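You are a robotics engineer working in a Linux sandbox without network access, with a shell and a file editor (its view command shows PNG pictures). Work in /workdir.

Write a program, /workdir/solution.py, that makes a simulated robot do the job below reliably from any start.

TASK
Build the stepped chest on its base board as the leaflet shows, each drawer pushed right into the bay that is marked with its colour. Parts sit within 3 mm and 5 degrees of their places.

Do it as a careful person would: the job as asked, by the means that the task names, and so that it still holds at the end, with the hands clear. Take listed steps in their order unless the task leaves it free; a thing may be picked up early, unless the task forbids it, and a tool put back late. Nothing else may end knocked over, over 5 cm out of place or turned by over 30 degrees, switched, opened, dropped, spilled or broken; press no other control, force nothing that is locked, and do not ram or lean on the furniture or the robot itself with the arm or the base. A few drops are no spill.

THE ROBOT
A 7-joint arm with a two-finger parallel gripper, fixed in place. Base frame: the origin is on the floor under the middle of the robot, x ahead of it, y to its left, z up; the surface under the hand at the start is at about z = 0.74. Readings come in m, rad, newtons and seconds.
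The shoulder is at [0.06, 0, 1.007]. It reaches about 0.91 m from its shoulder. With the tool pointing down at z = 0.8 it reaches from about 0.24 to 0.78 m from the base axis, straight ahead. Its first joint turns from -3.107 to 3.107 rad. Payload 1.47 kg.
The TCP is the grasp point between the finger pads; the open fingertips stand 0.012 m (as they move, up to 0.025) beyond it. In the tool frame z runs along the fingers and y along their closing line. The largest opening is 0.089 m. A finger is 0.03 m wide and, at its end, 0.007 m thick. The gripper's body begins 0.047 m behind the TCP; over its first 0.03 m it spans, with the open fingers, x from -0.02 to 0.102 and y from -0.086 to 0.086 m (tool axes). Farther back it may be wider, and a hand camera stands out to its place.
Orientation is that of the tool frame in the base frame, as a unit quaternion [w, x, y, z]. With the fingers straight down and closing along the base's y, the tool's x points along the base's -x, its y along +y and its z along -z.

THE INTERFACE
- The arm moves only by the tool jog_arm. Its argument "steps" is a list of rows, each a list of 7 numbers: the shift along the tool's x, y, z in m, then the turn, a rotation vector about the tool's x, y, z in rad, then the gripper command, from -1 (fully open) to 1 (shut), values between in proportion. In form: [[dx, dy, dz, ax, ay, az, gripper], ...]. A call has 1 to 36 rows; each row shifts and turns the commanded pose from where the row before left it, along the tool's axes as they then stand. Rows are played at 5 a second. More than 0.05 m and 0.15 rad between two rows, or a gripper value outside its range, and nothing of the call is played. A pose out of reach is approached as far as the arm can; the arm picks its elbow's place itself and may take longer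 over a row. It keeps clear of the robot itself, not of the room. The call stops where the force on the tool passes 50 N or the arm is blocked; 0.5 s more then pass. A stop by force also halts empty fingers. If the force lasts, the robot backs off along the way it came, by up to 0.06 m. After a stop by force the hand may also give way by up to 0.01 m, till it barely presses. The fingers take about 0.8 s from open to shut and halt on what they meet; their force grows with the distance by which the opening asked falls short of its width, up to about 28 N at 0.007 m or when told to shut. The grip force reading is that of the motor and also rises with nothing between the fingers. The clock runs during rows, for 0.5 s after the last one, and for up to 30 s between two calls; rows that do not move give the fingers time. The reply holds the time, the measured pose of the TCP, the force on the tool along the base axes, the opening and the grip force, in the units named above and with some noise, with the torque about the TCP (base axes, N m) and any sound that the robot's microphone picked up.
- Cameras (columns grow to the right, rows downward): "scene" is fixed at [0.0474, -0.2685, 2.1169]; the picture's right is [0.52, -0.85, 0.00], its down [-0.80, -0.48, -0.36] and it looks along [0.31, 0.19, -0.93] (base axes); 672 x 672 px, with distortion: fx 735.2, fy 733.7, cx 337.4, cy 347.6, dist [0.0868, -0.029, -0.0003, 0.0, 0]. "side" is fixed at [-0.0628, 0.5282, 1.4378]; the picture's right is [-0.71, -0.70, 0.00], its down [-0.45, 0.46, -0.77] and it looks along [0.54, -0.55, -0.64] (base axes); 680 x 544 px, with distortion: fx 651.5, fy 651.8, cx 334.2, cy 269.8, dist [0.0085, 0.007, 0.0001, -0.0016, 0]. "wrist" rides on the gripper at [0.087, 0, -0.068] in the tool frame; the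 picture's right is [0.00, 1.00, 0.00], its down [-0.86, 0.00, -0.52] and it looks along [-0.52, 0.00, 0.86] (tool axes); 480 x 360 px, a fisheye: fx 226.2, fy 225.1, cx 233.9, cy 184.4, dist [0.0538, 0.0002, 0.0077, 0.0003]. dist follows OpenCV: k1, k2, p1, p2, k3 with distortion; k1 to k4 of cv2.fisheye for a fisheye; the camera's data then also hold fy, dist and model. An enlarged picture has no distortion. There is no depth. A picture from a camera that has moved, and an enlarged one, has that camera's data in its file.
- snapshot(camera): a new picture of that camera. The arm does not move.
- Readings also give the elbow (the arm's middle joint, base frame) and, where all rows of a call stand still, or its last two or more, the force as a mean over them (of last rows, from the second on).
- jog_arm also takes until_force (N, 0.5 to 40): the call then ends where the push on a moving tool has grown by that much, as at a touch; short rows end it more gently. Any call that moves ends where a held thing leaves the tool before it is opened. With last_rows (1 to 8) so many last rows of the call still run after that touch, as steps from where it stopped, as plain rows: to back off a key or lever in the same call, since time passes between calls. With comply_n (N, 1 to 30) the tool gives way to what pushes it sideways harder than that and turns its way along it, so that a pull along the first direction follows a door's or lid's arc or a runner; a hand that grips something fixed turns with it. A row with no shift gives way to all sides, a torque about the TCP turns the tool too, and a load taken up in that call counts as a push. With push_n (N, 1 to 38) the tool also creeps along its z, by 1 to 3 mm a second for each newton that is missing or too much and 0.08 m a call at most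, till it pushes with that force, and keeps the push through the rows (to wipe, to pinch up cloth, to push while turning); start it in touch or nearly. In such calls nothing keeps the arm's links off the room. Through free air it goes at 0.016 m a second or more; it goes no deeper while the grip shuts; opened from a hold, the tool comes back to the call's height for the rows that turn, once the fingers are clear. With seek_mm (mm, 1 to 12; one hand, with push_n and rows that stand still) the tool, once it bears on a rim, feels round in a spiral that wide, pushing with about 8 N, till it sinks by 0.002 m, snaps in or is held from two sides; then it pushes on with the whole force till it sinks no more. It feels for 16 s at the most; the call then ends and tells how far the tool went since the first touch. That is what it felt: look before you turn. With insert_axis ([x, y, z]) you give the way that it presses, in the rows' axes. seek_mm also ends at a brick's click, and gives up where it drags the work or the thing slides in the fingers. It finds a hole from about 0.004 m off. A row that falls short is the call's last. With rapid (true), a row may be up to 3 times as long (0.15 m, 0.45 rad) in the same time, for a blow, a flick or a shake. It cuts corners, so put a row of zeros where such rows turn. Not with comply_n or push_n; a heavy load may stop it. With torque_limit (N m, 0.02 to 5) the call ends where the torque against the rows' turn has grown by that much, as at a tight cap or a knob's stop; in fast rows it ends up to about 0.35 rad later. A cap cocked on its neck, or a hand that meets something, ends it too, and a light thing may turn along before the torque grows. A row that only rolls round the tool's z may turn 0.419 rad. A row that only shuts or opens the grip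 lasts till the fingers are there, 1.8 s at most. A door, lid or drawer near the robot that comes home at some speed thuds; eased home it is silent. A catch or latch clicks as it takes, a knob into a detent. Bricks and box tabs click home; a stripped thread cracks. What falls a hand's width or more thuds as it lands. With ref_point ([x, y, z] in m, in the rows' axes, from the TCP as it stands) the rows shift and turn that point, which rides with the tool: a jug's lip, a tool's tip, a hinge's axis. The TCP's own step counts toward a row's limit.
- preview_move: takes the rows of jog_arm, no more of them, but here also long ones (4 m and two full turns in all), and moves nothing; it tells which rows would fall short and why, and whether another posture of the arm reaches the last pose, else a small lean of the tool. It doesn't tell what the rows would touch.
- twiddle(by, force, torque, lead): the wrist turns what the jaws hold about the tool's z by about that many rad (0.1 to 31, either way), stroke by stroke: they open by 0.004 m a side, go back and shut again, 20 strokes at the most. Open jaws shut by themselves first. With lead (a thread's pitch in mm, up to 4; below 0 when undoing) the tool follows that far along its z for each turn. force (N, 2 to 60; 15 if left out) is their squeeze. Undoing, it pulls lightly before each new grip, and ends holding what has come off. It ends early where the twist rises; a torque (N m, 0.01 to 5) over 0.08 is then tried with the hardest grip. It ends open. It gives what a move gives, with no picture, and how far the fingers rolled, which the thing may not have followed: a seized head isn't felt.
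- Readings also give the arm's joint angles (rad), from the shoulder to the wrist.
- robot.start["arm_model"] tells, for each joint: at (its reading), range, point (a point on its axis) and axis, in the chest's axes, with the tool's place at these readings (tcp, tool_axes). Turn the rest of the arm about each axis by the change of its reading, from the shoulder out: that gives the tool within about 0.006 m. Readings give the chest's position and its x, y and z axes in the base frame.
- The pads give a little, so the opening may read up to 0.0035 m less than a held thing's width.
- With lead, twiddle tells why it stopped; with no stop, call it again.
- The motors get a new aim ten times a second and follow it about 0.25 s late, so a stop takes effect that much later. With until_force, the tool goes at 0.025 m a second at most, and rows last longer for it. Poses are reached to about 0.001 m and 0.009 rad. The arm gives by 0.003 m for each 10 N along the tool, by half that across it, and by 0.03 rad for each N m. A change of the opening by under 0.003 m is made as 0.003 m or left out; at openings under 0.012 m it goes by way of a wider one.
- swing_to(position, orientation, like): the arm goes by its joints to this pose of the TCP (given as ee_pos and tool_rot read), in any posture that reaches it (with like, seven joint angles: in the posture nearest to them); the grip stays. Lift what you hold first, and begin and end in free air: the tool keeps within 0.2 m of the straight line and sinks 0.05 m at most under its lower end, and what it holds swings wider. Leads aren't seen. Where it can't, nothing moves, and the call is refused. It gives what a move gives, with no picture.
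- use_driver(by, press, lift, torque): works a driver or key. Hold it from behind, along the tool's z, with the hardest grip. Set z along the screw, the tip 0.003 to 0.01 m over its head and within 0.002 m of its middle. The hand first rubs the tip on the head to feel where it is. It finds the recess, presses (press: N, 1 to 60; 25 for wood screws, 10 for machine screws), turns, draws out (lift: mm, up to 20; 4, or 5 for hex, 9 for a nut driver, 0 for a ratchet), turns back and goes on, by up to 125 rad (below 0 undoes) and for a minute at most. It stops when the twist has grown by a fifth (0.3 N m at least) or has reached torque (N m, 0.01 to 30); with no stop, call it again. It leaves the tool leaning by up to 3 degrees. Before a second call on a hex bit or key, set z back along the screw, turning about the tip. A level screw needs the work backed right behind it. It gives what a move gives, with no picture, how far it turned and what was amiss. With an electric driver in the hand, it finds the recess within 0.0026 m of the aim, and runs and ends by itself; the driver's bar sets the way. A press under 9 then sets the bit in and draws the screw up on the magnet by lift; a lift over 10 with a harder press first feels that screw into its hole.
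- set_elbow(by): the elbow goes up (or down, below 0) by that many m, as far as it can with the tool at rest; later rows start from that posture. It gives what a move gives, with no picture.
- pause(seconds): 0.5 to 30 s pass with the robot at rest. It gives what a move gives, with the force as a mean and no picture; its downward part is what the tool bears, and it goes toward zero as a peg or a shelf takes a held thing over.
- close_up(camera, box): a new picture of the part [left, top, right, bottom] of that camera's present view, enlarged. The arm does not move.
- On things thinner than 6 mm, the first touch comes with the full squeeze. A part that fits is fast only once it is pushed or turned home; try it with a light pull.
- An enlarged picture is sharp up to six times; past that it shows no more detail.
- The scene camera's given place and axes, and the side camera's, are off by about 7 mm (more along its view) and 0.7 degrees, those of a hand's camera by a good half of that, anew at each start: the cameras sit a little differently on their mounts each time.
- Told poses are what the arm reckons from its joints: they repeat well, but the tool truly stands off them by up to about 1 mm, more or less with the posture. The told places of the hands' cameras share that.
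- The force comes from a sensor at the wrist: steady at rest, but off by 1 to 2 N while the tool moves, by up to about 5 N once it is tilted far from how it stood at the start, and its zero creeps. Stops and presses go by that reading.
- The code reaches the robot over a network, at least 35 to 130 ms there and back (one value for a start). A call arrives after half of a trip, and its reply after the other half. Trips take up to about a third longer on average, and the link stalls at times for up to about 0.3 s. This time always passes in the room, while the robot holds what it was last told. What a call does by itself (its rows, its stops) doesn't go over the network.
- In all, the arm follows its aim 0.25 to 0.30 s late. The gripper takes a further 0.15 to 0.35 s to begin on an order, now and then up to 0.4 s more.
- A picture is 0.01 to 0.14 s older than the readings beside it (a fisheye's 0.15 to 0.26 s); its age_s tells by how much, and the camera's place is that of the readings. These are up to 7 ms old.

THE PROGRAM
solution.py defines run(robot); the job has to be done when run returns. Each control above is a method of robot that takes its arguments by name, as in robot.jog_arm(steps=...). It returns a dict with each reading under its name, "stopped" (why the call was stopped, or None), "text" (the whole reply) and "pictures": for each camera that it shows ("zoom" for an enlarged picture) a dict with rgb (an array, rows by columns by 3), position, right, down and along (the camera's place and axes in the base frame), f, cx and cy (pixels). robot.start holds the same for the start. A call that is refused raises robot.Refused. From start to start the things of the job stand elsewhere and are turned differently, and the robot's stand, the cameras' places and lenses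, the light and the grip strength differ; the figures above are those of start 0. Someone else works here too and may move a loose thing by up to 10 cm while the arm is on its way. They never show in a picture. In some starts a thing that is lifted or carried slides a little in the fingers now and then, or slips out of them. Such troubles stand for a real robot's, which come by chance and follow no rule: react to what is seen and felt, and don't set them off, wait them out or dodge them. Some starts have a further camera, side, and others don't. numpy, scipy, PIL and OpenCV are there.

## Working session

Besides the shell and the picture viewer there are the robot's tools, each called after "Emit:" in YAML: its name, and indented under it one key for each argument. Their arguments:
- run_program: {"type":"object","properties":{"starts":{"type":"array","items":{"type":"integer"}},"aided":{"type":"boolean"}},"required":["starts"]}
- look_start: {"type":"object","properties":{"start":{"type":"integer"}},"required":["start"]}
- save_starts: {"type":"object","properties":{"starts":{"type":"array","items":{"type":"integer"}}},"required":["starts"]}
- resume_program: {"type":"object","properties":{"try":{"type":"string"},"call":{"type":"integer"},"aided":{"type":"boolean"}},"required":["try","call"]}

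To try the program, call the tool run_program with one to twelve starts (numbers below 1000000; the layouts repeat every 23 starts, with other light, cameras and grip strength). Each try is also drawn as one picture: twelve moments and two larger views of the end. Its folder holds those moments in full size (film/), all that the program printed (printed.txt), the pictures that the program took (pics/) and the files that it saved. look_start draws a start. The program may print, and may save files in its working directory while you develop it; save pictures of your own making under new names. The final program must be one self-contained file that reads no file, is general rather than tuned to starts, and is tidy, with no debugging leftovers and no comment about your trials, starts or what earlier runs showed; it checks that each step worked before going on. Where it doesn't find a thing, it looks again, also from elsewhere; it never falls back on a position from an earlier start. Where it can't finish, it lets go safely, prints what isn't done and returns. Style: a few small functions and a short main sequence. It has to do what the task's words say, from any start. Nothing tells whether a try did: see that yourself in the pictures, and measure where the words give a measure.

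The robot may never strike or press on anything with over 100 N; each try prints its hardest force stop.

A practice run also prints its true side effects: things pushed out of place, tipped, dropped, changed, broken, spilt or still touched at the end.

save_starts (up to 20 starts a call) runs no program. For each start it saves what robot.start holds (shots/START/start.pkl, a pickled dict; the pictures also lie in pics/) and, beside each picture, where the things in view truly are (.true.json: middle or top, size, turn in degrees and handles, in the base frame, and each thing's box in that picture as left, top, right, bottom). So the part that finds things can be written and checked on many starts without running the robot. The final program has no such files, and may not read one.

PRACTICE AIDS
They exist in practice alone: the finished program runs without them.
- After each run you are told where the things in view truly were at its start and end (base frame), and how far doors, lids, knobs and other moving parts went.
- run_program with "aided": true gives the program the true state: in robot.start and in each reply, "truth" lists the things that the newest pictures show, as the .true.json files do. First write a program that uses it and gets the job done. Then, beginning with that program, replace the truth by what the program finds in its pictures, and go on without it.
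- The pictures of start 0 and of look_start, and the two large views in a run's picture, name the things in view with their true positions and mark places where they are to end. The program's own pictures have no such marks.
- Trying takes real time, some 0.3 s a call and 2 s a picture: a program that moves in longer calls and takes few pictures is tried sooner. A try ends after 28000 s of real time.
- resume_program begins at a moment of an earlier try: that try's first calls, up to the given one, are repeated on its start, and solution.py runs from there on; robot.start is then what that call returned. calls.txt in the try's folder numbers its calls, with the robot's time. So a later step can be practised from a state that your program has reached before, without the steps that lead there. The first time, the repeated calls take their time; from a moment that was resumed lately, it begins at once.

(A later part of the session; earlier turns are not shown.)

```bash
cd /workdir; sed -n 280,328p handling.py; cat bench.py
```

```text
    An offset of more than a millimetre or two has to show clearly."""
    view = bench.eye.look(point + box_corners([(-42, 42)] * 2 + [(-12, 12)]) * MM, 0)

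    def fitted(x, y):
        offsets, weights, merit = [np.zeros(3)], [0.1], 0
        for guide in guides:
            blockers = [(view.tool @ bench.load.pose, bench.load.shape.blocks)] + bench.solids(guide)
            T, support = refine([view], guide.shape, guide.pose @ shift(x, y), (0.7, 0.7, 0.5, 3, 3, 6),
                                (2, 1.2, 0.7, 0.5, 0.5), blockers)
            offsets.append(apply(T @ inv(guide.pose), point) - point)
            weights.append(support)
            merit += max(evidence(view, guide.shape, T, blockers), 0)
        return pose(np.average(offsets, axis=0, weights=weights)), merit
    near, merit = fitted(0, 0)
    far, rival = best_of(fitted(*start) for start in ((2.4, 0), (-2.4, 0), (0, 2.4), (0, -2.4)))
    if rival > merit + CLEARLY: print("GUIDE", (near[:3, 3] @ bench.chest[:3, :3] / MM).round(1), (far[:3, 3] @ bench.chest[:3, :3] / MM).round(1), f"g{rival - merit:.1f}", end=" ")  # DEBUG
    return far if rival > merit + CLEARLY else near


def line_up(bench, stand, mouth, lead, way):
    """Brings the held part from the stand to the mouth, and looks there whether it has slid meanwhile; if it seems so,
    it is measured anew at the stand, against a plainer background. Returns its pose in the hand."""
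    arm = bench.arm
    for last in (False, False, True):
        held = bench.load.pose
        arm.go(shift(*way * 8) @ mouth @ inv(held), rest=0)
        arm.settle(mouth @ inv(held), apply(held, lead), way)
        if last or np.linalg.norm(apply(measure_held(bench, CLEARLY), lead) - apply(held, lead)) < 0.8 * MM:
            return held
        print("again", end=" ")  # DEBUG
        arm.go(shift(*way * 8) @ arm.aim, stand @ inv(held), speed=15, rest=2)
        bench.load = bench.load._replace(pose=measure_held(bench, FAINTLY))


def insert(bench, place, guides, axis, lead, entry, stop, aside=(0, 0, 0), lower=None):
    """Moves the held part in against the axis until it is stop (mm) short of its place. Its point lead meets the guides
    entry (mm) short of the place, and a lower guide, if any, that far short. It is first measured that far aside."""
    arm, axis = bench.arm, np.array(axis)
    way, lead, tail = place[:3, :3] @ axis, np.array(lead) * MM, (lead + axis * (entry - stop)) * MM
    mouth, stand = apply(place @ shift(*axis * entry), lead), place @ shift(*axis * (entry + 14) + aside)
    gentle, firm = LEVEL_FORCES if abs(way[2]) < 0.5 else THIN_FORCES if arm.opening < 7 else (5, 10)
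    stages = [(max(entry - 5, stop), 1.5, gentle)] + ([(lower + 3, 4, firm), (lower - 5, 1.5, gentle)] if lower else [])
    carry(bench, stand @ inv(bench.load.pose))
    for attempt, nudge in enumerate(NUDGES):
        held, closing = measure_held(bench, FAINTLY if attempt == 1 else CLEARLY), arm.pose[:3, 1]
        bench.load = bench.load._replace(pose=held)
        goal = shift(*np.dot(nudge, [np.cross(way, closing), closing])) @ measure_guides(bench, guides, mouth) @ place
        room = gap(boxes([(goal @ shift(*axis * stop) @ inv(held), hand_blocks(arm.opening))]), boxes(bench.solids()))
        if room < -1: print(f"room {room:.1f}", end=" ")  # DEBUG
from collections import namedtuple
from itertools import chain, islice
from scipy.optimize import linear_sum_assignment
from hunt import *


# ---------------------------------------------------------------- the bench

Part = namedtuple("Part", "name shape place fit")
Thing = namedtuple("Thing", "name shape pose")
SURE, FAMILIAR, LIKELY = 0.78, 0.7, 0.6  # the support needed for a new place, for a known one, and at the least
CHEST_ROOM = np.array([[(-105, 105), (-66, 54), (-2, 200)]]) * MM
DRAWER_ROOM = np.array([[(-38, 38), (-112, 0), (0, 100)]]) * MM
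DRAWER_NAMES = ("left bay drawer", "middle bay drawer", "right bay drawer")
RAILS = ((TOP_RAILS, {"wide top board": WIDE_TOP, "narrow top board": NARROW_TOP}), (SHELF_RAILS, {"shelf board": SHELF}))
RACKS = ((UPRIGHT_RACK, (-75, -25, 25, 75), UPRIGHTS),
         (PANEL_RACK, (-105, -35, 35, 105), {**PANELS, "crest strip": CREST}))


def rests_on(holder, thing):
    """Whether the thing's middle is over that rack or those rails."""
    return (abs(apply(inv(holder.pose) @ thing.pose, thing.shape.middle)[:2]) < holder.shape.size[:2] * MM).all()


class Bench:
    """What is known of the bench: the fixtures, the chest so far, the loose parts and the part in the hand."""

    def __init__(self, arm, plan):
        self.arm, self.eye = arm, Eye(arm)
        self.wanted, self.fixtures, self.built, self.stock = list(plan), [], [], []
        self.homes, self.spots, self.marks, self.failed = [], [], [], []
        self.chest = self.floor = self.last_seen = self.load = None

    def solids(self, but=None):
        return [(thing.pose, thing.shape.blocks) for thing in self.fixtures + self.built + self.stock if thing is not but]

    def carcass(self):
        """The solids of the base board and of all that is built on it."""
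        return [(self.chest, BASE.blocks)] + [(thing.pose, thing.shape.blocks) for thing in self.built]

    def in_the_way(self, shape, T):
        """Whether the shape at T lies on the base board, or before the bay into which the next part slides."""
        part = self.wanted[0]
        room = [(self.chest, CHEST_ROOM)] + [(self.chest @ shift(*part.place), DRAWER_ROOM)] * (part.shape is DRAWER)
        return gap(boxes([(T, shape.blocks)]), boxes(room)) < 0

    def lacks(self, name):
        return [part.name for part in self.wanted].count(name) > [thing.name for thing in self.stock].count(name)

    def lacking(self):
        return {part.name: part.shape for part in self.wanted if self.lacks(part.name)}

    def forget(self, thing):
        self.stock = [other for other in self.stock if other is not thing]

    def vacant(self, shape, T):
        """Whether the middle of the shape lies outside the base board and the loose parts that are known."""
        for _, other, P in [Thing("base board", BASE, self.chest)] + self.stock:
            offset = apply(inv(P) @ T, shape.middle) - other.middle
            if (abs(offset) < np.ptp(other.corners, axis=0) / 2 + 10 * MM)[:2].all():
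                return False
        return True

    def candidates(self, views, shape, count):
        found = search(views, shape, self.floor, self.chest[:2, 3], np.array([0.37, 0.62]), count, 2 * MM)
        return ((score, T) for score, T in found if self.vacant(shape, T))

    def drawer_name(self, views, T):
        """The name of the bay whose mark has the colour of this drawer's front, or None."""
        faces = np.array([[(-18, 3, 37), (18, 3, 37)], [(-18, 3, 0), (18, 3, 0)], [(-18, 0, 30), (18, 0, 30)],
                          [(-23.2, 3, 5), (-23.2, 3, 32)], [(23.2, 3, 5), (23.2, 3, 32)]])
        uppermost = faces[(faces.mean(1) @ T[2, :3]).argmax()]
        differences = np.linalg.norm(self.marks - colour_along(views, T, *uppermost), axis=1)
        return DRAWER_NAMES[differences.argmin()] if differences.min() < 4 else None

    def stock_drawers(self, views):
        fits = [refine(views, DRAWER, T @ flip, FLAT, (4, 3, 2, 1.2, 1.2)) for _, T in self.candidates(views, DRAWER, 20)
                for flip in (np.eye(4), shift(y=83.5) @ turn(z=np.pi))]
        for T, support in sorted(fits, key=lambda fit: -fit[1]):
            name = self.drawer_name(views, T)
            if support > 0.45 and self.lacks(name) and self.vacant(DRAWER, T):
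                self.stock.append(Thing(name, DRAWER, T))
                self.spots.append(apply(T, [0, 32 * MM, 0]))

    def stock_rails(self, views, rails, shapes):
        """Finds the boards of these kinds, in doubt with a closer look, and from them the rails that they lie on."""
        def fitted(pictures, T):
            return best_of(refine(pictures, shape, P, FLAT, (4, 3, 2, 1.2, 1.2)) for P in shape.turned(T, (Z,)))
        for name, shape in shapes.items():
            for score, T in self.candidates(views, shape, 12):
                if score > 0.55 and self.lacks(name):
                    T, support = fitted(views, T)
                    print(name[:6], f"{score:.2f} {support:.2f}", end=" ")  # DEBUG
                    if support < 0.75:
                        T, support = fitted(self.close_views(shape, T), T)
                        print(f"close {support:.2f}", end=" ")  # DEBUG
                    if support > 0.7:
                        self.stock.append(Thing(name, shape, T))
        if not any(map(self.lacks, shapes)):
            first, *others = [thing.pose for thing in self.stock if thing.name in shapes]
            along = [0] + [(inv(first) @ T)[0, 3] / MM for T in others]
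            self.fixtures.append(Thing("holder", rails, first @ shift((min(along) + max(along)) / 2, 0, -20.3)))

    def stock_rack(self, views, rack, slots, shapes):
        """Finds a rack, looks at it from two sides, tells which part stands in which slot and measures each enlarged."""
        space = box_corners([(slots[0] - 30, slots[-1] + 30), (-45, 45), (10, 140)]) * MM
        room = np.concatenate([apply(shift(z=shape.rest), shape.corners) for shape in shapes.values()])
        for _, T in self.candidates(views, rack, 3):
            T, close, details = refine(views, rack, T, FLAT, (4, 3, 2, 1.2, 1.2))[0], [], []
            for side in (-0.5, 0.5):
                target, facing = apply(T, [0, 0, 0.06]), heading(T) + np.pi / 2
                stands = [self.eye.viewpoint(target, distance, hand(facing + share * side, lean), 0.2)
                          for share, distance, lean in ((1, 0.3, -0.7), (1, 0.34, -0.9), (0.5, 0.38, -1), (-0.3, 0.38, -1))]
                self.arm.travel(next(filter(self.arm.reaches, stands), stands[0]))
                close.append(self.eye.look(apply(T, space), 0))
                details.append([self.eye.look(apply(T @ shift(x), room), 2) for x in slots])
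            T, _ = refine(close, rack, T, FLAT, (6, 4, 3, 2, 1.2, 1))
            spread, walls = (1.5, 1.5, 0.5, 10, 10, 10), [(T, rack.blocks)]
            fits = [[refine(close, shape, T @ shift(x, 0, shape.rest), spread, (3, 2, 1.2, 1, 1), walls) for x in slots]
                    for shape in shapes.values()]
            _, choice = linear_sum_assignment([[-support for _, support in row] for row in fits])
            found = [row[slot] for row, slot in zip(fits, choice)]
            print("  rack", *[f"{support:.2f}" for _, support in found], end="")  # DEBUG
            if np.mean([support for _, support in found]) > 0.55:
                self.fixtures.append(Thing("holder", rack, T))
                for (name, shape), (P, _), slot in zip(shapes.items(), found, choice):
                    P, _ = refine([pictures[slot] for pictures in details], shape, P, spread, blockers=walls)
                    self.stock.append(Thing(name, shape, P))
                return

    def chart(self, views):
        """Notes the fixtures, the colours of the bays' marks and the bare places on the mat."""
        behind = apply(self.chest, [0.17, 0.25, 0])
        leaflet = search(views, LEAFLET, self.floor, behind, np.array([0.16, 0.4]), grain=4 * MM)[0][1]
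        self.fixtures = [Thing("table", TABLE, self.chest @ shift(z=-BASE_HEIGHT)), Thing("base board", BASE, self.chest),
                         Thing("underlay", UNDERLAY, self.chest), Thing("leaflet", LEAFLET, leaflet @ turn(x=-0.45))]
        self.marks = np.array([colour_along(views, self.chest, (left + 3, -56, 0), (right - 3, -56, 0))
                               for left, right, _, _ in MARKS])
        self.spots = free_spots(views, self.chest)

    def take_stock(self):
        """Measures the base board and surveys the bench; again from other places while parts are lacking."""
        self.chest = calibrate(self.arm, self.eye)
        self.floor, self.last_seen = self.chest[2, 3] - BASE_HEIGHT * MM, self.chest[:3, 3]
        for offset in (0, 0.07, -0.07):
            views = survey(self.arm, self.eye, self.chest, offset)
            import devrun; devrun.EXTRA.append(({}, None, [*map(devrun.bare, views)], []))  # DEBUG
            if not self.fixtures:
                self.chart(views)
            self.stock_drawers(views)
            for rails, shapes in RAILS:
                if any(map(self.lacks, shapes)):
                    self.stock_rails(views, rails, shapes)
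            for rack, slots, shapes in RACKS:
                if all(map(self.lacks, shapes)):
                    with suppress(Trouble):
                        self.stock_rack(views, rack, slots, shapes)
            print("  lacks", list(self.lacking()), "spots", len(self.spots))  # DEBUG
            if not self.lacking():
                break
        self.homes = [thing for thing in self.stock if thing.shape is not DRAWER]

    def close_views(self, shape, T):
        """Pictures of the shape at T from all sides."""
        corners = apply(T, shape.corners)
        return look_around(self.arm, self.eye, corners.mean(0), np.ptp(corners, axis=0) / MM / 2 + 10)

    def laid_flat(self, views, shape, T, support):
        """The pose squarely on the mat, if T is close to that and the pictures agree; else T. Each with its support."""
        axis = abs(T[2, :3]).argmax()
        tilt = Rotation.align_vectors([0, 0, np.sign(T[2, axis])], T[:3, axis])[0].as_matrix()
        flat = pose(apply(T, shape.middle), tilt @ T[:3, :3]) @ pose(-shape.middle)
        flat[2, 3] += self.floor - apply(flat, shape.corners)[:, 2].min()
        if abs(apply(flat, shape.corners) - apply(T, shape.corners)).max() > 4.5 * MM:
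            return T, support
        upright = np.arange(3) == axis
        spread = np.r_[np.where(upright, 0.1, 3), np.where(upright, 50, 0.5)]
        flat, flat_support = refine(views, shape, flat, spread, (2, 1.2, 0.8, 0.8), self.solids(), shape.middle)
        print(f"flat {flat_support:.2f}", end=" ")  # DEBUG
        return (flat, max(support, flat_support)) if flat_support > support - 0.2 else (T, support)

    def examine(self, name, shape, T, least=LIKELY):
        """Looks from all sides at what seems to be such a part at T, and adds it to the stock if it is one."""
        views = self.close_views(shape, T)
        thin = np.eye(3)[np.ptp(shape.corners, axis=0).argmin()]
        guesses = [(1, P) for P in shape.turned(T, (X, Y, Z)) + [T @ shift(*thin * 2.5), T @ shift(*thin * -2.5)]]
        DEBUG.clear()  # DEBUG
        T, support = best_fit(views, shape, guesses, self.solids(), (3, 2, 1.2, 0.8, 0.8))
        print("exam", *[f"{entry[1]:.2f}" for entry in DEBUG], *[] if T is None else [apply(inv(self.chest) @ T, shape.middle).round(3) * 1e3, T[2, :3].round(2).tolist()], end=" ")  # DEBUG
        if support > 0.5:
            T, support = self.laid_flat(views, shape, T, support)
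        if support > least and shape is DRAWER:
            seen = self.drawer_name(views, T)
            name, support = seen or name, support - 0.2 * (seen is None)
        if support > least and self.lacks(name):
            self.stock.insert(0, Thing(name, shape, T))

    def follow(self, holder):
        """Looks for a rack or rails that have been moved, and moves what is known to be on them along."""
        _, shape, old = holder
        riders = [thing for thing in self.stock if rests_on(holder, thing)]
        outlines = [apply(inv(old) @ thing.pose, thing.shape.corners)[:, :2] / MM for thing in riders]
        plan = shape.plan + [(*np.c_[corners.min(0), corners.max(0)].flat, 1) for corners in outlines]
        laden = Shape([], [(-170, 170, -60, 60, 0, 1)], plan, shape.plan_z)
        views, best = look_around(self.arm, self.eye, old[:3, 3], (240, 240, 25)), (0.6, None)
        for _, T in search(views, laden, self.floor, old[:2, 3], 0.3, 4):
            move = max(shape.alike(T), key=lambda P: np.trace(inv(old) @ P)) @ inv(old)
            blockers = [(move @ thing.pose, thing.shape.blocks) for thing in riders]
            T, support = refine(views, shape, move @ old, FLAT, (6, 4, 3, 2, 1.2, 1), blockers)
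            print(f"follow {support:.2f}", (T - old)[:2, 3] * 1e3, end=" ")  # DEBUG
            if support > best[0] and np.linalg.norm((T - old)[:2, 3]) < 0.14:
                best = support, T @ inv(old)
        if best[1] is not None:
            for things in (self.stock, self.homes, self.fixtures):
                things[:] = [thing._replace(pose=best[1] @ thing.pose) if thing is holder or things is not self.fixtures
                             and rests_on(holder, thing) else thing for thing in things]

    def is_gone(self, views, thing):
        return refine(views, thing.shape, thing.pose, (1, 1, 0.5, 5, 5, 8), (2, 1.5, 1.2), self.solids(thing))[1] < 0.55

    def hunt(self, point, least):
        """Looks round a point: notes what has gone from there and looks for all the parts that are lacking."""
        views = look_around(self.arm, self.eye, np.array([*point[:2], self.floor + 0.02]), (140, 140, 25))
        if len(views) < 3:
            return
        column = boxes([(pose(point), np.array([[[-0.1, 0.1], [-0.1, 0.1], [-1, 1]]]))])

        def near(things):
            return [thing for thing in things if gap(boxes([(thing.pose, thing.shape.blocks)]), column) < 0]
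        for holder in near(self.fixtures):
            if holder.name == "holder" and self.is_gone(views, holder):
                self.follow(holder)
        for thing in near(self.stock):
            if self.is_gone(views, thing):
                print("gone", thing.name, end=" ")  # DEBUG
                self.forget(thing)
                self.examine(*thing, FAMILIAR)
        expected = np.concatenate([apply(T, shape.edges) for _, shape, T in self.fixtures + self.built + self.stock])
        lines = lines_in_space(views, self.floor, self.solids(), expected)
        import devrun; devrun.EXTRA.append((self.lacking(), point, [*map(devrun.bare, views)], self.fixtures + self.built + self.stock))  # DEBUG
        patches = list(odd_patches(views, point, self.floor, self.solids()))
        for name, shape in self.lacking().items():
            guesses = [(length ** 0.3, T) for length, T in pose_guesses(lines, shape, 20)]
            guesses += resting_guesses(patches, shape)
            T, support = best_fit(views, shape, guesses, self.solids(), (4, 2.5, 1.5, 1.2))
            print(f"hunt{len(devrun.EXTRA) - 1} {support:.2f}", end=" ")  # DEBUG
            if support > LIKELY:
                self.examine(name, shape, T, least)
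        for name, shape, T in near(self.homes):
            if self.lacks(name) and gap(boxes([(T, shape.core)]), boxes(self.solids())) > 0:
                self.examine(name, shape, T, min(least, FAMILIAR))

    def find(self, name):
        """The loose parts of that name. Any part that is lacking is first looked for where the hand last was,
        then all over the bench, and then once more with less doubt."""
        grid = [apply(self.chest, [x, y, 0]) for x in (-0.4, -0.2, 0, 0.2, 0.4) for y in (-0.13, 0.05, 0.23)]
        points = [self.last_seen] + sorted(grid, key=lambda point: np.linalg.norm(point - self.last_seen))
        for least, point in product((SURE, LIKELY), points):
            if self.lacking():
                self.hunt(point, least)
        if self.lacking():
            raise Lost(f"the {' and the '.join(self.lacking())} could not be found")
        return [thing for thing in self.stock if thing.name == name]
```

```bash
cd /workdir; cat dev_main.py devrun.py off.py ed.py; cat t101.py
```

```text
import sys,time
sys.path.insert(0,'/workdir')
import devrun
from skills import *
RESUME=None
UNTIL=20
DROP={}
def run(robot):
    robot=devrun.Counting(robot);out=sys.stdout;sys.stdout=open('dbg.txt','w',buffering=1)
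    try:
        import json,os
        sf='/workdir/runs/'+str(RESUME).split('/')[0]+'/slots.json'
        devrun.SLOTS[:]=json.load(open(sf)) if os.path.exists(sf) else [t for t in robot.start.get('truth',[]) if 'panel' in t['name'] or 'crest' in t['name']]
        json.dump(devrun.SLOTS,open('slots.json','w'))
        if RESUME: bench=devrun.restore(robot,'/workdir/runs/'+RESUME.rstrip('!')+'.pkl')
        else: bench=Bench(Arm(robot),PLAN);bench.take_stock();devrun.save(bench,0);print(f'cp0@{robot.n}')
        if RESUME and RESUME.endswith('cpc'): bench.arm.aim=bench.arm.pose # AIMFIX
        if RESUME and UNTIL==21:
            a=bench.arm;a.aim=a.pose;a.grip=1-2*a.opening/FULL_OPENING;bench.stock=[];bench.wanted=[]
            bench.built=[Thing(p.name,p.shape,bench.chest@shift(*p.place)) for p in PLAN]
        if RESUME and RESUME.endswith('!'):
            a=bench.arm;a.aim=a.pose;a.holding=0;bench.forget([t for t in bench.stock if t.name==bench.wanted[0].name][0]);back_off(bench)
        if RESUME:
            hunt_=Bench.hunt;misses=[0]
            def limited(*a):
                hunt_(*a);misses[0]=(misses[0]+1)*bool(bench.lacking())
                if misses[0]>3: raise Lost('dev: too many hunts')
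            Bench.hunt=limited
        devrun.spy();devrun.spy_slot();devrun.drops(bench,DROP)
        for k,part in list(enumerate(PLAN))[len(bench.built):UNTIL]:
            fit(bench,part)
            devrun.save(bench,k+1)
            print(f' cp{k+1}@{robot.n} v{len(devrun.VIEWS)}')
        if UNTIL>=20: look_over(bench);finish(bench);print()
    except (Trouble,Lost) as e: print('TROUBLE',e);devrun.save(bench,'x');print('cpx@',robot.n)
    finally:
        devrun.dump();print('cpu',round(time.process_time()));sys.stdout=out
        L=open('dbg.txt').read().split('\n');print('built',len(bench.built),'|',' | '.join(l[3:l.index('@')+5] for l in L if l.startswith('!!'))[:700],[l[l.index('TROUBLE'):] for l in L if 'TROUBLE' in l],L[-2])
"""development hooks: logs every fit with its pictures"""
import sys,pickle,copy,traceback,time
sys.path.insert(0,'/workdir')
import numpy as np
import core,vision
np.set_printoptions(suppress=True,precision=1,linewidth=200)
CAP=[10**6];TRUTH=[];LOG=[];VIEWS=[];EXTRA=[]
_refine=vision.refine
def refine(views,shape,T,*a,**k):
    o=_refine(views,shape,T,*a,**k)
    if len(views)<=2 or 'examine' in [f.name for f in traceback.extract_stack(limit=3)]:
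        ids=[]
        for v in views:
            if not hasattr(v,'nr'): v.nr=len(VIEWS);VIEWS.append(bare(v))
            ids.append(v.nr)
        LOG.append(dict(who=sys._getframe(1).f_code.co_name,ids=ids,shape=shape,T0=T,T=o[0],sup=o[1],a=a,k=k))
    return o
vision.refine=refine
def bare(v):
    w=copy.copy(v);w.smooth=None;w.eye=copy.copy(v.eye);w.eye.arm=None;w.eye.lens=None;return w
def dump():
    P(open('log.pkl','wb')).dump((LOG,VIEWS,EXTRA))
def load(run):
    import glob,cv2
    L,V,X=U(open(glob.glob(f'/workdir/runs/{run}/log.pkl')[0],'rb')).load()
    for v in V+[v for x in X or [] for v in x[2]]: v.smooth=cv2.GaussianBlur(np.sqrt(v.rgb.astype(np.float32)),(0,0),0.7)
    return L,V,X
class Counting:
    def __init__(s,robot,n=0):
        global CALLS;CALLS=open('trace.txt','w');s.__dict__.update(r=robot,n=n,start=robot.start,Refused=robot.Refused)
    def __getattr__(s,k):
        f=getattr(s.r,k)
        def g(*a,**kw):
            if s.n>=CAP[0]: raise core.Lost('dev: cap')
            s.n+=1;r=f(*a,**kw)
            if r.get('truth'): TRUTH[:]=r['truth']
            if 'ee_pos' in r and k!='close_up':
                who=[x.name for x in traceback.extract_stack()[-7:-1] if x.name not in('<genexpr>','move','go','g')][-3:]
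                CALLS.write(f"{s.n} {k} {'/'.join(who)} p{(np.array(r['ee_pos'])*1e3).round(1)} q{' '.join(f'{x:.2f}' for x in r['joint angles'])} w{r['grip_width']*1e3:.1f} F{np.round(r['force'],1)} {r['stopped'] or ''} {r.get('sound','') or ''} {r['text'][:0]}\n");CALLS.flush()
            elif k=='preview_move': CALLS.write(f"{s.n} {r['text'][:200]}\n")
            return r
        return g
def shapes():
    v=vision
    return [v.BASE,*v.UPRIGHTS.values(),*v.PANELS.values(),v.CREST,v.NARROW_TOP,v.WIDE_TOP,v.SHELF,v.DRAWER,v.UPRIGHT_RACK,v.PANEL_RACK,v.TABLE,v.LEAFLET,v.UNDERLAY,v.TOP_RAILS,v.SHELF_RAILS]
class P(pickle.Pickler):
    def persistent_id(s,o):
        for i,x in enumerate(shapes()):
            if o is x: return i
class U(pickle.Unpickler):
    def persistent_load(s,i): return shapes()[i]
def save(bench,tag):
    import skills
    a=bench.arm
    st=dict(mount=(bench.eye.mount,bench.eye.readings),error=bench.eye.error,grip=a.grip,aim=a.aim,holding=a.holding,wanted=[skills.PLAN.index(p) for p in bench.wanted],start=dict(a.robot.start),
        extra={k:v for k,v in bench.__dict__.items() if k not in('arm','eye','wanted')})
    st['start']['pictures']={'wrist':st['start']['pictures']['wrist']}
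    P(open(f'cp{tag}.pkl','wb')).dump(st)
def restore(robot,path):
    import skills
    st=U(open(path,'rb')).load();now=robot.start;robot.start=st['start']
    b=skills.Bench.__new__(skills.Bench);b.arm=core.Arm(robot);b.eye=core.Eye(b.arm)
    b.arm.read(now,False);b.arm.aim=st['aim'];b.arm.grip=st['grip'];b.arm.holding=st['holding'];b.eye.error=st['error']
    if 'mount' in st: b.eye.mount,b.eye.readings=st['mount']
    b.wanted=[skills.PLAN[i] for i in st['wanted']]
    b.failed=[];b.__dict__.update(st['extra']);return b
def drops(bench,table):
    """practice only: opens the fingers part of the way through a carry; table = {part index: share} or a probability"""
    import handling
    rng=np.random.default_rng(int(abs(bench.chest[0,3])*1e7))
    if not isinstance(table,dict): table={k:rng.uniform(0,1) for k in range(20) if rng.uniform()<table}
    arm=bench.arm;go=arm.go
    def dropping(*path,**kw):
        k=len(bench.built)
        if sys._getframe(1).f_code.co_name=='carry' and k in table:
            go(*path[:1+int(table.pop(k)*(len(path)-1))],rest=0)
            arm.set_opening(arm.opening+10);arm.set_opening(0)
            raise core.Trouble('DROPPED')
        return go(*path,**kw)
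    arm.go=dropping

def spy():
    """aided practice: prints the in-hand estimate against the truth"""
    import handling
    mh=handling.measure_held
    def m(bench,trust):
        h=mh(bench,trust);name,shape,_=bench.load
        T=bench.arm.pose@h;c=core.apply(T,shape.middle)
        ts=[t for t in TRUTH if np.linalg.norm(np.array(t['centre'])-c)<.02]
        if ts:
            t=min(ts,key=lambda t:np.linalg.norm(np.array(t['centre'])-c))
            print('<',((np.array(t['centre'])-c)@bench.chest[:3,:3]*1e3).round(1),'tilt',t.get('tilt'),round(np.degrees(np.arccos(min(1,abs(T[2,2])))),1),'>',end=' ')
        return h
    handling.measure_held=m

def spy_slot():
    """aided practice: at the mouth, where the held part truly is against the nearest true slot, and what is believed"""
    import handling
    lu,mg=handling.line_up,handling.measure_guides;slots=[]
    def guides(bench,gs,point):
        D=mg(bench,gs,point)
        if gs and gs[0].name=='slot': print('\n    G',(D[:3,3]@bench.chest[:3,:3]*1e3).round(1),end=' ')
        return D
    def line(bench,stand,mouth,lead,way):
        h=lu(bench,stand,mouth,lead,way);name,shape,_=bench.load
        T=bench.arm.pose@h;c=core.apply(T,shape.middle)
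        ts=[t for t in TRUTH if t['name']==name]
        if ts and SLOTS:
            t=ts[0];s=min(SLOTS,key=lambda s:np.linalg.norm((np.array(s['centre'])-c)[:2]))
            d=np.array(t['centre'])-s['centre']
            if np.linalg.norm(d[:2])<.02:
                R=core.turn(z=np.radians(s['yaw']))[:3,:3]
                print('SLOT',(d@R*1e3).round(0),'aim',((core.apply(mouth,lead)-s['centre'])@R*1e3).round(1)[:2],end=' ')
        return h
    handling.line_up,handling.measure_guides=line,guides
SLOTS=[]
"""offline: a finished unaided run's calibration and pictures.  R=Run('070_start63'); R.view(n,opening)"""
import glob,re,json,pickle,os,sys
sys.path.insert(0,'/workdir')
import numpy as np,cv2
from skills import *
np.set_printoptions(suppress=True,precision=1,linewidth=200)
class Run:
    def __init__(s,run):
        s.run=run;k=int(run.split('start')[1]);s.start=pickle.load(open(f'/workdir/shots/{k}/start.pkl','rb'))
        s.ns=sorted(int(re.findall(r'(\d+)_zoom',f)[0]) for f in glob.glob(f'/workdir/runs/{run}/pics/*zoom.png'))
        class R: start=s.start;Refused=ValueError
        s.arm=Arm(R);s.eye=Eye(s.arm);c=f'/tmp/cal_{run}.pkl'
        if os.path.exists(c): s.chest,s.eye.error=pickle.load(open(c,'rb'))
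        else:
            it=iter(s.ns);s.arm.travel=s.arm.move=lambda *a,**k:None;s.eye.look=lambda *a:s.view(next(it))
            s.chest=calibrate(s.arm,s.eye);pickle.dump((s.chest,s.eye.error),open(c,'wb'))
    def view(s,n,opening=88.8):
        f=f'/workdir/runs/{s.run}/pics/{n:03d}_zoom';p=json.load(open(f+'.json'));p['rgb']=cv2.imread(f+'.png')[...,::-1].copy()
        s.arm.opening=opening;return View(p,s.eye)
    def place(s,k): return s.chest@shift(*PLAN[k].place)
    def solids(s,k): return [(s.chest@shift(z=-18),TABLE.blocks),(s.chest,BASE.blocks),(s.chest,UNDERLAY.blocks)]+[(s.place(j),PLAN[j].shape.blocks) for j in range(k)]
    def tool(s,n): return inv(s.chest)@s.view(n).tool
def draw(view,items,size=500):
    im=view.rgb[...,::-1].copy();k=size/max(im.shape[:2]);im=cv2.resize(im,None,fx=k,fy=k,interpolation=cv2.INTER_CUBIC)
    for shape,T,bl,col in items:
        for p in edge_points(view,shape,T,bl)[1]: cv2.circle(im,tuple(np.rint((p+.5)*k-.5).astype(int)),1,col,-1)
    o=np.zeros((size,size,3),np.uint8);o[:im.shape[0],:im.shape[1]]=im[:size,:size];return o
def sheet(ims,cols,f='/tmp/m.png'):
    ims=list(ims)
    while len(ims)%cols: ims.append(ims[0]*0)
    cv2.imwrite(f,np.vstack([np.hstack(ims[k:k+cols]) for k in range(0,len(ims),cols)]))
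def stocked(run):
    """the bench after take_stock, from the run's pictures"""
    import devrun,io,contextlib
    c=f'/tmp/bench_{run}.pkl'
    if not os.path.exists(c):
        R=Run(run);b=Bench(R.arm,PLAN);R.eye=b.eye;it=iter(R.ns);b.arm.travel=b.arm.move=lambda *a,**k:None;b.eye.look=lambda *a:R.view(next(it))
        b.take_stock()
        devrun.P(open(c,'wb')).dump({k:v for k,v in b.__dict__.items() if k not in('arm','eye','wanted')})
    return devrun.U(open(c,'rb')).load()
def sub(f,a,b):
    s=open('/workdir/'+f).read();assert s.count(a)==1,(f,a,s.count(a));open('/workdir/'+f,'w').write(s.replace(a,b))
def func(f,name,text):
    """replace a top-level function or a method"""
    import re
    s=open('/workdir/'+f).read()
    m=re.search(r'^( *)def '+name+r'\(.*?(?=\n+^(?! {%s}| *$))'%'5',s,re.S|re.M) if False else None
    lines=s.split('\n');i=[k for k,l in enumerate(lines) if l.lstrip().startswith('def '+name+'(')];assert len(i)==1,(name,i);i=i[0]
    ind=len(lines[i])-len(lines[i].lstrip());j=i+1
    while j<len(lines) and (not lines[j].strip() or len(lines[j])-len(lines[j].lstrip())>ind): j+=1
    while not lines[j-1].strip(): j-=1
    open('/workdir/'+f,'w').write('\n'.join(lines[:i]+text.strip('\n').split('\n')+lines[j:]))
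from t99 import *
name='tall back panel';shape=PANELS[name]
for f in ('a','b'):
    th=Thing(name,shape,pickle.load(open(f'/tmp/p79{f}.pkl','rb')));b.stock=[th]+[t for t in b.stock if t.name!=name]
    t=time.time();g,T=plan_restage(b,th,[pinch((2, 0, shape.size[2]), 16, 4, RIGHT, lean) for lean in LEANS]);print(f,time.time()-t,g and rel(T))
    b.forget(th);b.arm.aim=b.arm.pose=th.pose@g.pose;b.arm.opening=g.width;b.load=th._replace(pose=inv(g.pose))
    t=time.time();p=way_out(b);print(time.time()-t)
    for P in p: print(((P-p[0])[:3,3]@b.chest[:3,:3]*1e3).round(),round(gap(boxes(laden_hand(b,P)),boxes(b.solids())),1),end=' ')
    print()
```

```bash
cd /workdir; cat core.py
```

```text
"""Builds the stepped chest with the hand camera: find, grip, measure in the hand, fit, check."""
from contextlib import suppress
import cv2
import numpy as np
from scipy.optimize import least_squares
from scipy.spatial.transform import Rotation

MM = 1e-3
FULL_OPENING = 88.8
SHOULDER = np.array([0.06, 0, 1.007])


class Trouble(Exception):
    """A step did not work; it may be tried again."""


class OutOfReach(Trouble):
    """The arm does not get to a pose."""


class Unseen(Trouble):
    """The picture does not tell how the part lies in the hand."""


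class Restaged(Exception):
    """A part has been put down elsewhere on purpose; the step begins anew."""


class Lost(Exception):
    """The job cannot go on."""


# ---------------------------------------------------------------- poses

def pose(position=(0, 0, 0), rotation=np.eye(3)):
    T = np.eye(4)
    T[:3, :3], T[:3, 3] = rotation, position
    return T


def shift(x=0, y=0, z=0):
    """A translation in millimetres."""
    return pose(np.array([x, y, z]) * MM)


def turn(x=0, y=0, z=0):
    """A rotation by a rotation vector in radians."""
    return pose(rotation=Rotation.from_rotvec([x, y, z]).as_matrix())


def step_pose(step):
    return pose(step[:3]) @ turn(*step[3:6])


def step_between(A, B):
    """Shift and rotation vector that lead from A to B, in A's axes."""
    D = inv(A) @ B
    return np.r_[D[:3, 3], Rotation.from_matrix(D[:3, :3]).as_rotvec()]


def inv(T):
    return pose(-T[:3, :3].T @ T[:3, 3], T[:3, :3].T)


def apply(T, points):
    return np.asarray(points) @ T[:3, :3].T + T[:3, 3]


def unit(vectors):
    return vectors / (np.linalg.norm(vectors, axis=-1, keepdims=True) + 1e-12)


def wrapped(angle):
    return (angle + np.pi) % (2 * np.pi) - np.pi


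def heading(T, axis=0):
    return np.arctan2(T[1, axis], T[0, axis])


def hand(camera_side, lean=0.0):
    """Fingers down, the camera towards that azimuth, the wrist leaning towards the camera."""
    return turn(z=camera_side) @ turn(y=lean) @ turn(x=np.pi)


def tip_length(opening):
    """How far (mm) the fingertips stand beyond the TCP at this opening (mm)."""
    return np.sqrt(55 ** 2 - (opening / 2 - 8.94) ** 2) - 30


def finger_blocks(opening, play=0):
    """The fingers, their links and the gripper's body in the tool frame, from this opening to play mm wider."""
    tip, inner, outer = tip_length(opening), opening / 2 + 0.6, min(opening + play, FULL_OPENING) / 2
    blocks = [(-23, 23, -56, 56, -150, -46)]
    for side in (-1, 1):
        blocks += [(-15, 15, *sorted([side * inner, side * (outer + 8)]), tip - 43, tip),
                   (-9, 9, *sorted([side * inner, side * (outer + 13)]), tip - 43, tip - 7),
                   (-15, 15, *sorted([side * inner, side * (outer + 42)]), -70, tip - 43)]
    return np.array(blocks).reshape(-1, 3, 2) * MM


def hand_blocks(opening, play=0):
    """The whole hand: the fingers, the camera, the box on its other side and the wrist."""
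    rest = [(20, 104, -26, 26, -110, -45), (-58, -20, -36, 36, -124, -83), (-50, 50, -50, 50, -330, -122)]
    return np.concatenate([finger_blocks(opening, play), np.reshape(rest, (-1, 3, 2)) * MM])


def forearm(T):
    """The room that the wrist and the forearm may take up with the tool at T, as a pose and blocks."""
    wrist = apply(T, [0, 0, -0.247])
    run = SHOULDER - wrist
    frame = pose(wrist) @ turn(z=np.arctan2(run[1], run[0])) @ turn(y=-np.arcsin(unit(run)[2]))
    return frame, np.array([[(-0.02, np.linalg.norm(run)), (-0.09, 0.09), (-0.085, 0.085)]])


def box_corners(bounds):
    return np.array(np.meshgrid(*bounds)).reshape(3, -1).T


def boxes(solids):
    """Middles, axes and half sizes of all blocks in a list of (pose, blocks)."""
    listed = [(apply(T, blocks.mean(2)), np.tile(T[:3, :3].T, (len(blocks), 1, 1)), np.ptp(blocks, axis=2) / 2)
              for T, blocks in solids]
    return [np.concatenate(column) for column in zip(*listed)]


def gap(first, second, enough=20):
    """The least distance (mm, up to enough) between two sets of boxes, by separating axes; below 0 if they overlap."""
    (middle_a, axes_a, half_a), (middle_b, axes_b, half_b) = first, second
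    span = (half_a[:, None] @ abs(axes_a)) + (half_b[:, None] @ abs(axes_b))[:, 0]
    i, j = np.nonzero((abs(middle_a[:, None] - middle_b) - span < enough * MM).all(-1))
    a, b = axes_a[i], axes_b[j]
    crossed = np.cross(a[:, :, None], b[:, None]).reshape(-1, 9, 3) + 1e-7
    axes = np.concatenate([a, b, unit(crossed)], 1)
    reach = abs(axes @ a.swapaxes(1, 2)) @ half_a[i, :, None] + abs(axes @ b.swapaxes(1, 2)) @ half_b[j, :, None]
    apart = (abs(axes @ (middle_a[i] - middle_b[j])[..., None]) - reach).max(1)
    return apart.min(initial=enough * MM) / MM


def sweep(A, B, corners, extra_turns=0):
    """Poses about 20 mm apart along straight lines through the corners, turning from A's attitude to B's on the way."""
    swing = wrapped(heading(B, 1) - heading(A, 1)) + 2 * np.pi * extra_turns
    tilt = step_between(turn(z=swing) @ A, B)[3:]
    along = np.r_[0, np.cumsum(np.linalg.norm(np.diff(corners, axis=0), axis=1) + 1e-6)]
    count = int(max(along[-1] / (20 * MM), abs(swing) / 0.15, np.linalg.norm(tilt) / 0.15)) + 1
    for share in np.arange(count + 1) / count:
        position = [np.interp(share * along[-1], along, values) for values in np.transpose(corners)]
        yield pose(position) @ turn(z=share * swing) @ pose(rotation=A[:3, :3]) @ turn(*share * tilt)


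# ---------------------------------------------------------------- the arm

class Arm:
    """Motion in base-frame poses on top of the robot's relative rows."""

    def __init__(self, robot):
        self.robot = robot
        self.model = robot.start["arm_model"]
        self.grip, self.holding = -1.0, 0
        self.dice = np.random.default_rng(0)
        self.read(robot.start, moved_freely=False)

    def read(self, reply, moved_freely=True):
        self.reply = reply
        w, x, y, z = reply["tool_rot"]
        self.pose = pose(reply["ee_pos"], Rotation.from_quat([x, y, z, w]).as_matrix())
        self.opening = reply["grip_width"] / MM
        if moved_freely:
            lag = step_between(self.pose, self.aim)
            moved_freely = np.linalg.norm(lag[:3]) < 1.5 * MM and np.linalg.norm(lag[3:]) < 0.015
        if not moved_freely:
            self.aim = self.pose
        if self.holding and ("left the tool" in str(reply["stopped"]) or self.opening < self.holding - 3):
            self.holding = 0
            raise Trouble("it slipped out of the fingers")

    def forward(self, joints):
        m, T = self.model, np.eye(4)
        turns = Rotation.from_rotvec(np.array(m["axis"]) * (joints - m["at"])[:, None]).as_matrix()
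        for R, point in zip(turns, np.array(m["point"])):
            T = T @ pose(point - R @ point, R)
        return pose(self.reply["chest position"]) @ T @ pose(m["tcp"], np.array(m["tool_axes"]).T)

    def postures(self, T):
        """Sets of joint angles for T that keep clear of the joints' ends, the best first; none if it is out of reach."""
        def cost(q):
            miss = step_between(self.forward(q), T)
            ends = np.maximum(0, [abs(q[6]) - 2.4, q[3] - 2.65, 0.7 - q[3], abs(q[1]) - 1.3])
            return np.r_[miss[:3] * 300, miss[3:] * 100, 2 * ends, 0.1 * q[2], 0.1 * q[4]]
        azimuth = np.arctan2(T[1, 3], T[0, 3] - SHOULDER[0])
        roll = wrapped(azimuth - heading(T))
        low, high = np.array(self.model["range"]).T
        low[2], high[2] = -1.8, 1.8
        seeds = [[azimuth - 0.7 * side, 0.2, 0.7 * side, 1.8, 0, 1.2, 2.4 * side or roll]
                 for side in ((1, -1) if abs(roll) > 2.3 else (0,))]
        fits = [least_squares(cost, seed, bounds=(low, high), max_nfev=40, ftol=1e-3) for seed in seeds]
        return [fit.x for fit in sorted(fits, key=lambda fit: fit.cost)
                if np.linalg.norm(fit.fun[:6]) < 0.3 and 0.62 < fit.x[3] < 3]

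    def reaches(self, *poses):
        return all(map(self.postures, poses))

    def rows(self, targets, speed):
        """Rows along straight lines through the targets, speed mm to a row at most."""
        rows, at = [], self.aim
        for target in targets:
            start, step = at, step_between(at, target)
            count = int(max(np.linalg.norm(step[:3]) / MM / speed, np.linalg.norm(step[3:]) / 0.12)) + 1
            for k in range(1, count + 1):
                following = start @ step_pose(step * k / count)
                rows.append([*map(float, step_between(at, following)), self.grip])
                at = following
        return rows

    def move(self, *targets, speed=30, rest=1, **options):
        """Goes through the targets; returns why it stopped early, or None."""
        rows = self.rows(targets, speed) + [[0] * 6 + [self.grip]] * rest
        for first in range(0, len(rows), 36):
            for row in rows[first:first + 36]:
                self.aim = self.aim @ step_pose(row)
            reply = self.robot.jog_arm(steps=rows[first:first + 36], **options)
            self.read(reply, moved_freely=not reply["stopped"])
            if reply["stopped"]:
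                return reply["stopped"]
        return None

    def go(self, *targets, **options):
        """A move through free air that has to arrive."""
        stopped = self.move(*targets, **options)
        miss = step_between(self.pose, targets[-1])
        if stopped:
            raise Trouble(f"the arm was stopped ({stopped})")
        if np.linalg.norm(miss[:3]) > 4 * MM or np.linalg.norm(miss[3:]) > 0.04:
            raise OutOfReach("the arm fell short")

    def overhead(self, T):
        """The pose above T, clear of the bench and well within reach; above a low pose the hand hangs straight."""
        spoke = (T[:3, 3] - SHOULDER)[:2]
        spoke *= np.clip(np.linalg.norm(spoke), 0.33, 0.55) / np.linalg.norm(spoke)
        attitude = T if T[2, 3] > 1.02 else hand(heading(T, 1) + np.pi / 2)
        return pose([*SHOULDER[:2] + spoke, max(T[2, 3], 1.07)], attitude[:3, :3])

    def winding_at(self, T):
        """How far (rad) the wrist would be wound up at T if the hand turned there the short way round."""
        wrist, (now, then) = self.reply["joint angles"][6], (np.arctan2(P[1, 3], P[0, 3]) for P in (self.aim, T))
        winding = wrist + wrapped(now - heading(self.aim, 1) - np.pi / 2 - wrist)
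        return winding + then - now - wrapped(heading(T, 1) - heading(self.aim, 1))

    def rise(self):
        """Up from the bench. If the arm is too wound up for that, it unwinds on the way, or else first on the spot."""
        self.move(shift(z=25) @ self.aim, self.overhead(self.pose), rest=0)
        for on_the_spot in (False, True, True):
            wrist = self.reply["joint angles"][6]
            if self.pose[2, 3] < 1.02 and on_the_spot:
                self.move(self.aim @ turn(z=-0.1 * wrist), rest=2, until_force=2)
                self.read(self.robot.set_elbow(by=0.1), moved_freely=False)
            if self.pose[2, 3] < 1.02:
                self.move(self.overhead(self.pose) @ turn(z=-0.3 * wrist), rest=2)
        if self.pose[2, 3] < 1.02:
            raise Trouble("the arm cannot rise from there")

    def cross(self, T, like):
        """Up, and across the bench by the joints to the high pose T, in a posture like this one."""
        if self.pose[2, 3] < 1.06:
            self.rise()
        if not self.swing(T, like):
            middle = pose([0.5, 0, 1.12]) @ hand(0)
            plain = self.postures(middle)[0]
            if not (self.swing(middle, plain) and (self.swing(T, like) or self.swing(T, plain))):
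                raise OutOfReach("the arm found no way there")

    def travel(self, T):
        """Across the bench and down to T, warily among the things there; in another posture if the arm falls short."""
        above = self.overhead(T)
        for like in self.postures(T):
            with suppress(OutOfReach):
                self.cross(above, like)
                if T[2, 3] >= 0.92:
                    return self.go(T, rest=2)
                self.go(above @ step_pose(step_between(above, T) * (above[2, 3] - 0.92) / (above[2, 3] - T[2, 3])), rest=0)
                return self.go(T, rest=2, until_force=12)
        raise OutOfReach("a place is out of reach")

    def swing(self, T, like):
        x, y, z, w = Rotation.from_matrix(T[:3, :3]).as_quat()
        try:
            reply = self.robot.swing_to(position=T[:3, 3].tolist(), orientation=[w, x, y, z], like=like.tolist())
        except self.robot.Refused:
            return False
        self.read(reply, moved_freely=False)
        return True

    def can_follow(self, path):
        """Whether the arm gets through these poses from its present posture."""
        path = [self.aim, *path[:-1:len(path) // 30 + 1], path[-1]]
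        rows = [[*map(float, step_between(A, B)), self.grip] for A, B in zip(path, path[1:])]
        try:
            text = self.robot.preview_move(steps=rows)["text"]
        except self.robot.Refused as refusal:
            text = f"fall short {refusal}"
        return "fall short" not in text

    def settle(self, T, point, axis):
        """Brings a point of the tool to its place under T, finely so across the axis, unless it touches on the way.
        The arm moves in small steps, so a slight turn about the point gives it other places to reach."""
        if self.move(T, speed=5, rest=2, until_force=4):
            return
        for attempt in range(14):
            miss, twist = apply(T, point) - apply(self.pose, point), step_between(self.pose, T)[3:]
            miss, slack = miss - axis * (miss @ axis), 1 + attempt / 10
            if np.linalg.norm(twist) < 0.008 * slack:
                if np.linalg.norm(miss) < 0.35 * MM * slack:
                    return
                twist = (twist + self.dice.uniform(-0.004, 0.004, 3)) * (attempt % 3 == 2)
            self.go(pose(miss) @ self.aim @ pose(point) @ turn(*twist) @ pose(-point), rest=2)

    def glide(self, offset, **options):
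        """A straight move by this base-frame offset (mm)."""
        return self.move(shift(*offset) @ self.aim, **options)

    def press(self, offset, speed, force):
        """A glide that ends where it meets this force (N); returns whether it did."""
        before = np.array(self.reply["force"])
        stopped = self.glide(offset, speed=speed, rest=2, until_force=force)
        return bool(stopped) or (before - self.reply["force"]) @ unit(offset) > force

    def set_opening(self, opening, wait=True):
        self.grip, self.holding = float(np.clip(1 - 2 * opening / FULL_OPENING, -1, 1)), 0
        if wait:
            self.move(rest=4)


# ---------------------------------------------------------------- the hand camera

def camera_pose(picture):
    return pose(picture["position"], np.array([picture["right"], picture["down"], picture["along"]]).T)


class View:
    """An enlarged picture with the tool's pose at that moment."""

    def __init__(self, picture, eye):
        self.rgb, self.eye, self.opening = picture["rgb"], eye, eye.arm.opening
        self.f, self.centre = picture["f"], np.array([picture["cx"], picture["cy"]])
        self.told = camera_pose(picture)
        self.smooth = cv2.GaussianBlur(np.sqrt(self.rgb.astype(np.float32)), (0, 0), 0.7)

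    @property
    def camera(self):
        return self.told @ self.eye.error

    @property
    def tool(self):
        return self.told @ inv(self.eye.mount)

    def pixels(self, points, camera=None):
        local = apply(inv(self.camera if camera is None else camera), points)
        return local[..., :2] / np.maximum(local[..., 2:], 1e-3) * self.f + self.centre

    def fingers(self):
        return self.tool, finger_blocks(self.opening) + np.array([-1.4, 1.4]) * MM

    def clear(self):
        """1 where the fingers do not fill the picture."""
        mask = np.ones(self.rgb.shape[:2], np.float32)
        for block in self.fingers()[1]:
            corners = self.pixels(apply(self.tool, box_corners(block)))
            cv2.fillConvexPoly(mask, cv2.convexHull(np.clip(corners, -5000, 5000).astype(np.int32)), 0)
        return mask

    def inside(self, pixels, margin=4):
        return ((pixels > margin) & (pixels < np.array(self.rgb.shape[1::-1]) - 1 - margin)).all(-1)


def sample(image, pixels):
    flat = pixels.reshape(len(pixels), -1, 2).astype(np.float32)
    values = cv2.remap(image, flat, None, cv2.INTER_LINEAR, borderMode=cv2.BORDER_REPLICATE)
    return values.reshape(pixels.shape[:-1] + image.shape[2:])


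class Eye:
    """The hand camera: its told place on the tool as a mean of all readings, and that place's error once it is measured."""

    def __init__(self, arm):
        self.arm, self.lens = arm, arm.robot.start["pictures"]["wrist"]
        self.mount, self.readings = inv(arm.pose) @ camera_pose(self.lens), 1
        self.error = np.eye(4)

    def look(self, points, margin=6):
        """An enlarged picture of these base-frame points."""
        local = apply(inv(self.arm.pose @ self.mount @ self.error), points)
        radius = np.hypot(local[:, 0], local[:, 1]) + 1e-9
        angle = np.arctan2(radius, local[:, 2])
        angle *= 1 + sum(k * angle ** (2 * n + 2) for n, k in enumerate(self.lens["dist"]))
        pixels = local[:, :2] * (angle / radius)[:, None] * self.lens["f"] + [self.lens["cx"], self.lens["cy"]]
        size = np.array(self.lens["rgb"].shape[1::-1])
        low = np.clip(pixels.min(0) - margin, [40, 0], size - [80, 40])
        high = np.clip(pixels.max(0) + margin, low + 40, size - [40, 0])
        reply = self.arm.robot.close_up(camera="wrist", box=[*map(float, low), *map(float, high)])
        view, self.readings = View(reply["pictures"]["zoom"], self), self.readings + 1
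        self.mount = self.mount @ step_pose(step_between(self.arm.pose @ self.mount, view.told) / self.readings)
        return view

    def viewpoint(self, point, distance, orientation, angle=0.0):
        """The tool pose from which the point lies that far off, at that angle from the fingers' direction."""
        sight = np.array([-np.sin(angle), 0, np.cos(angle)]) * distance
        return pose(point) @ orientation @ pose(-sight - self.mount[:3, 3])
```

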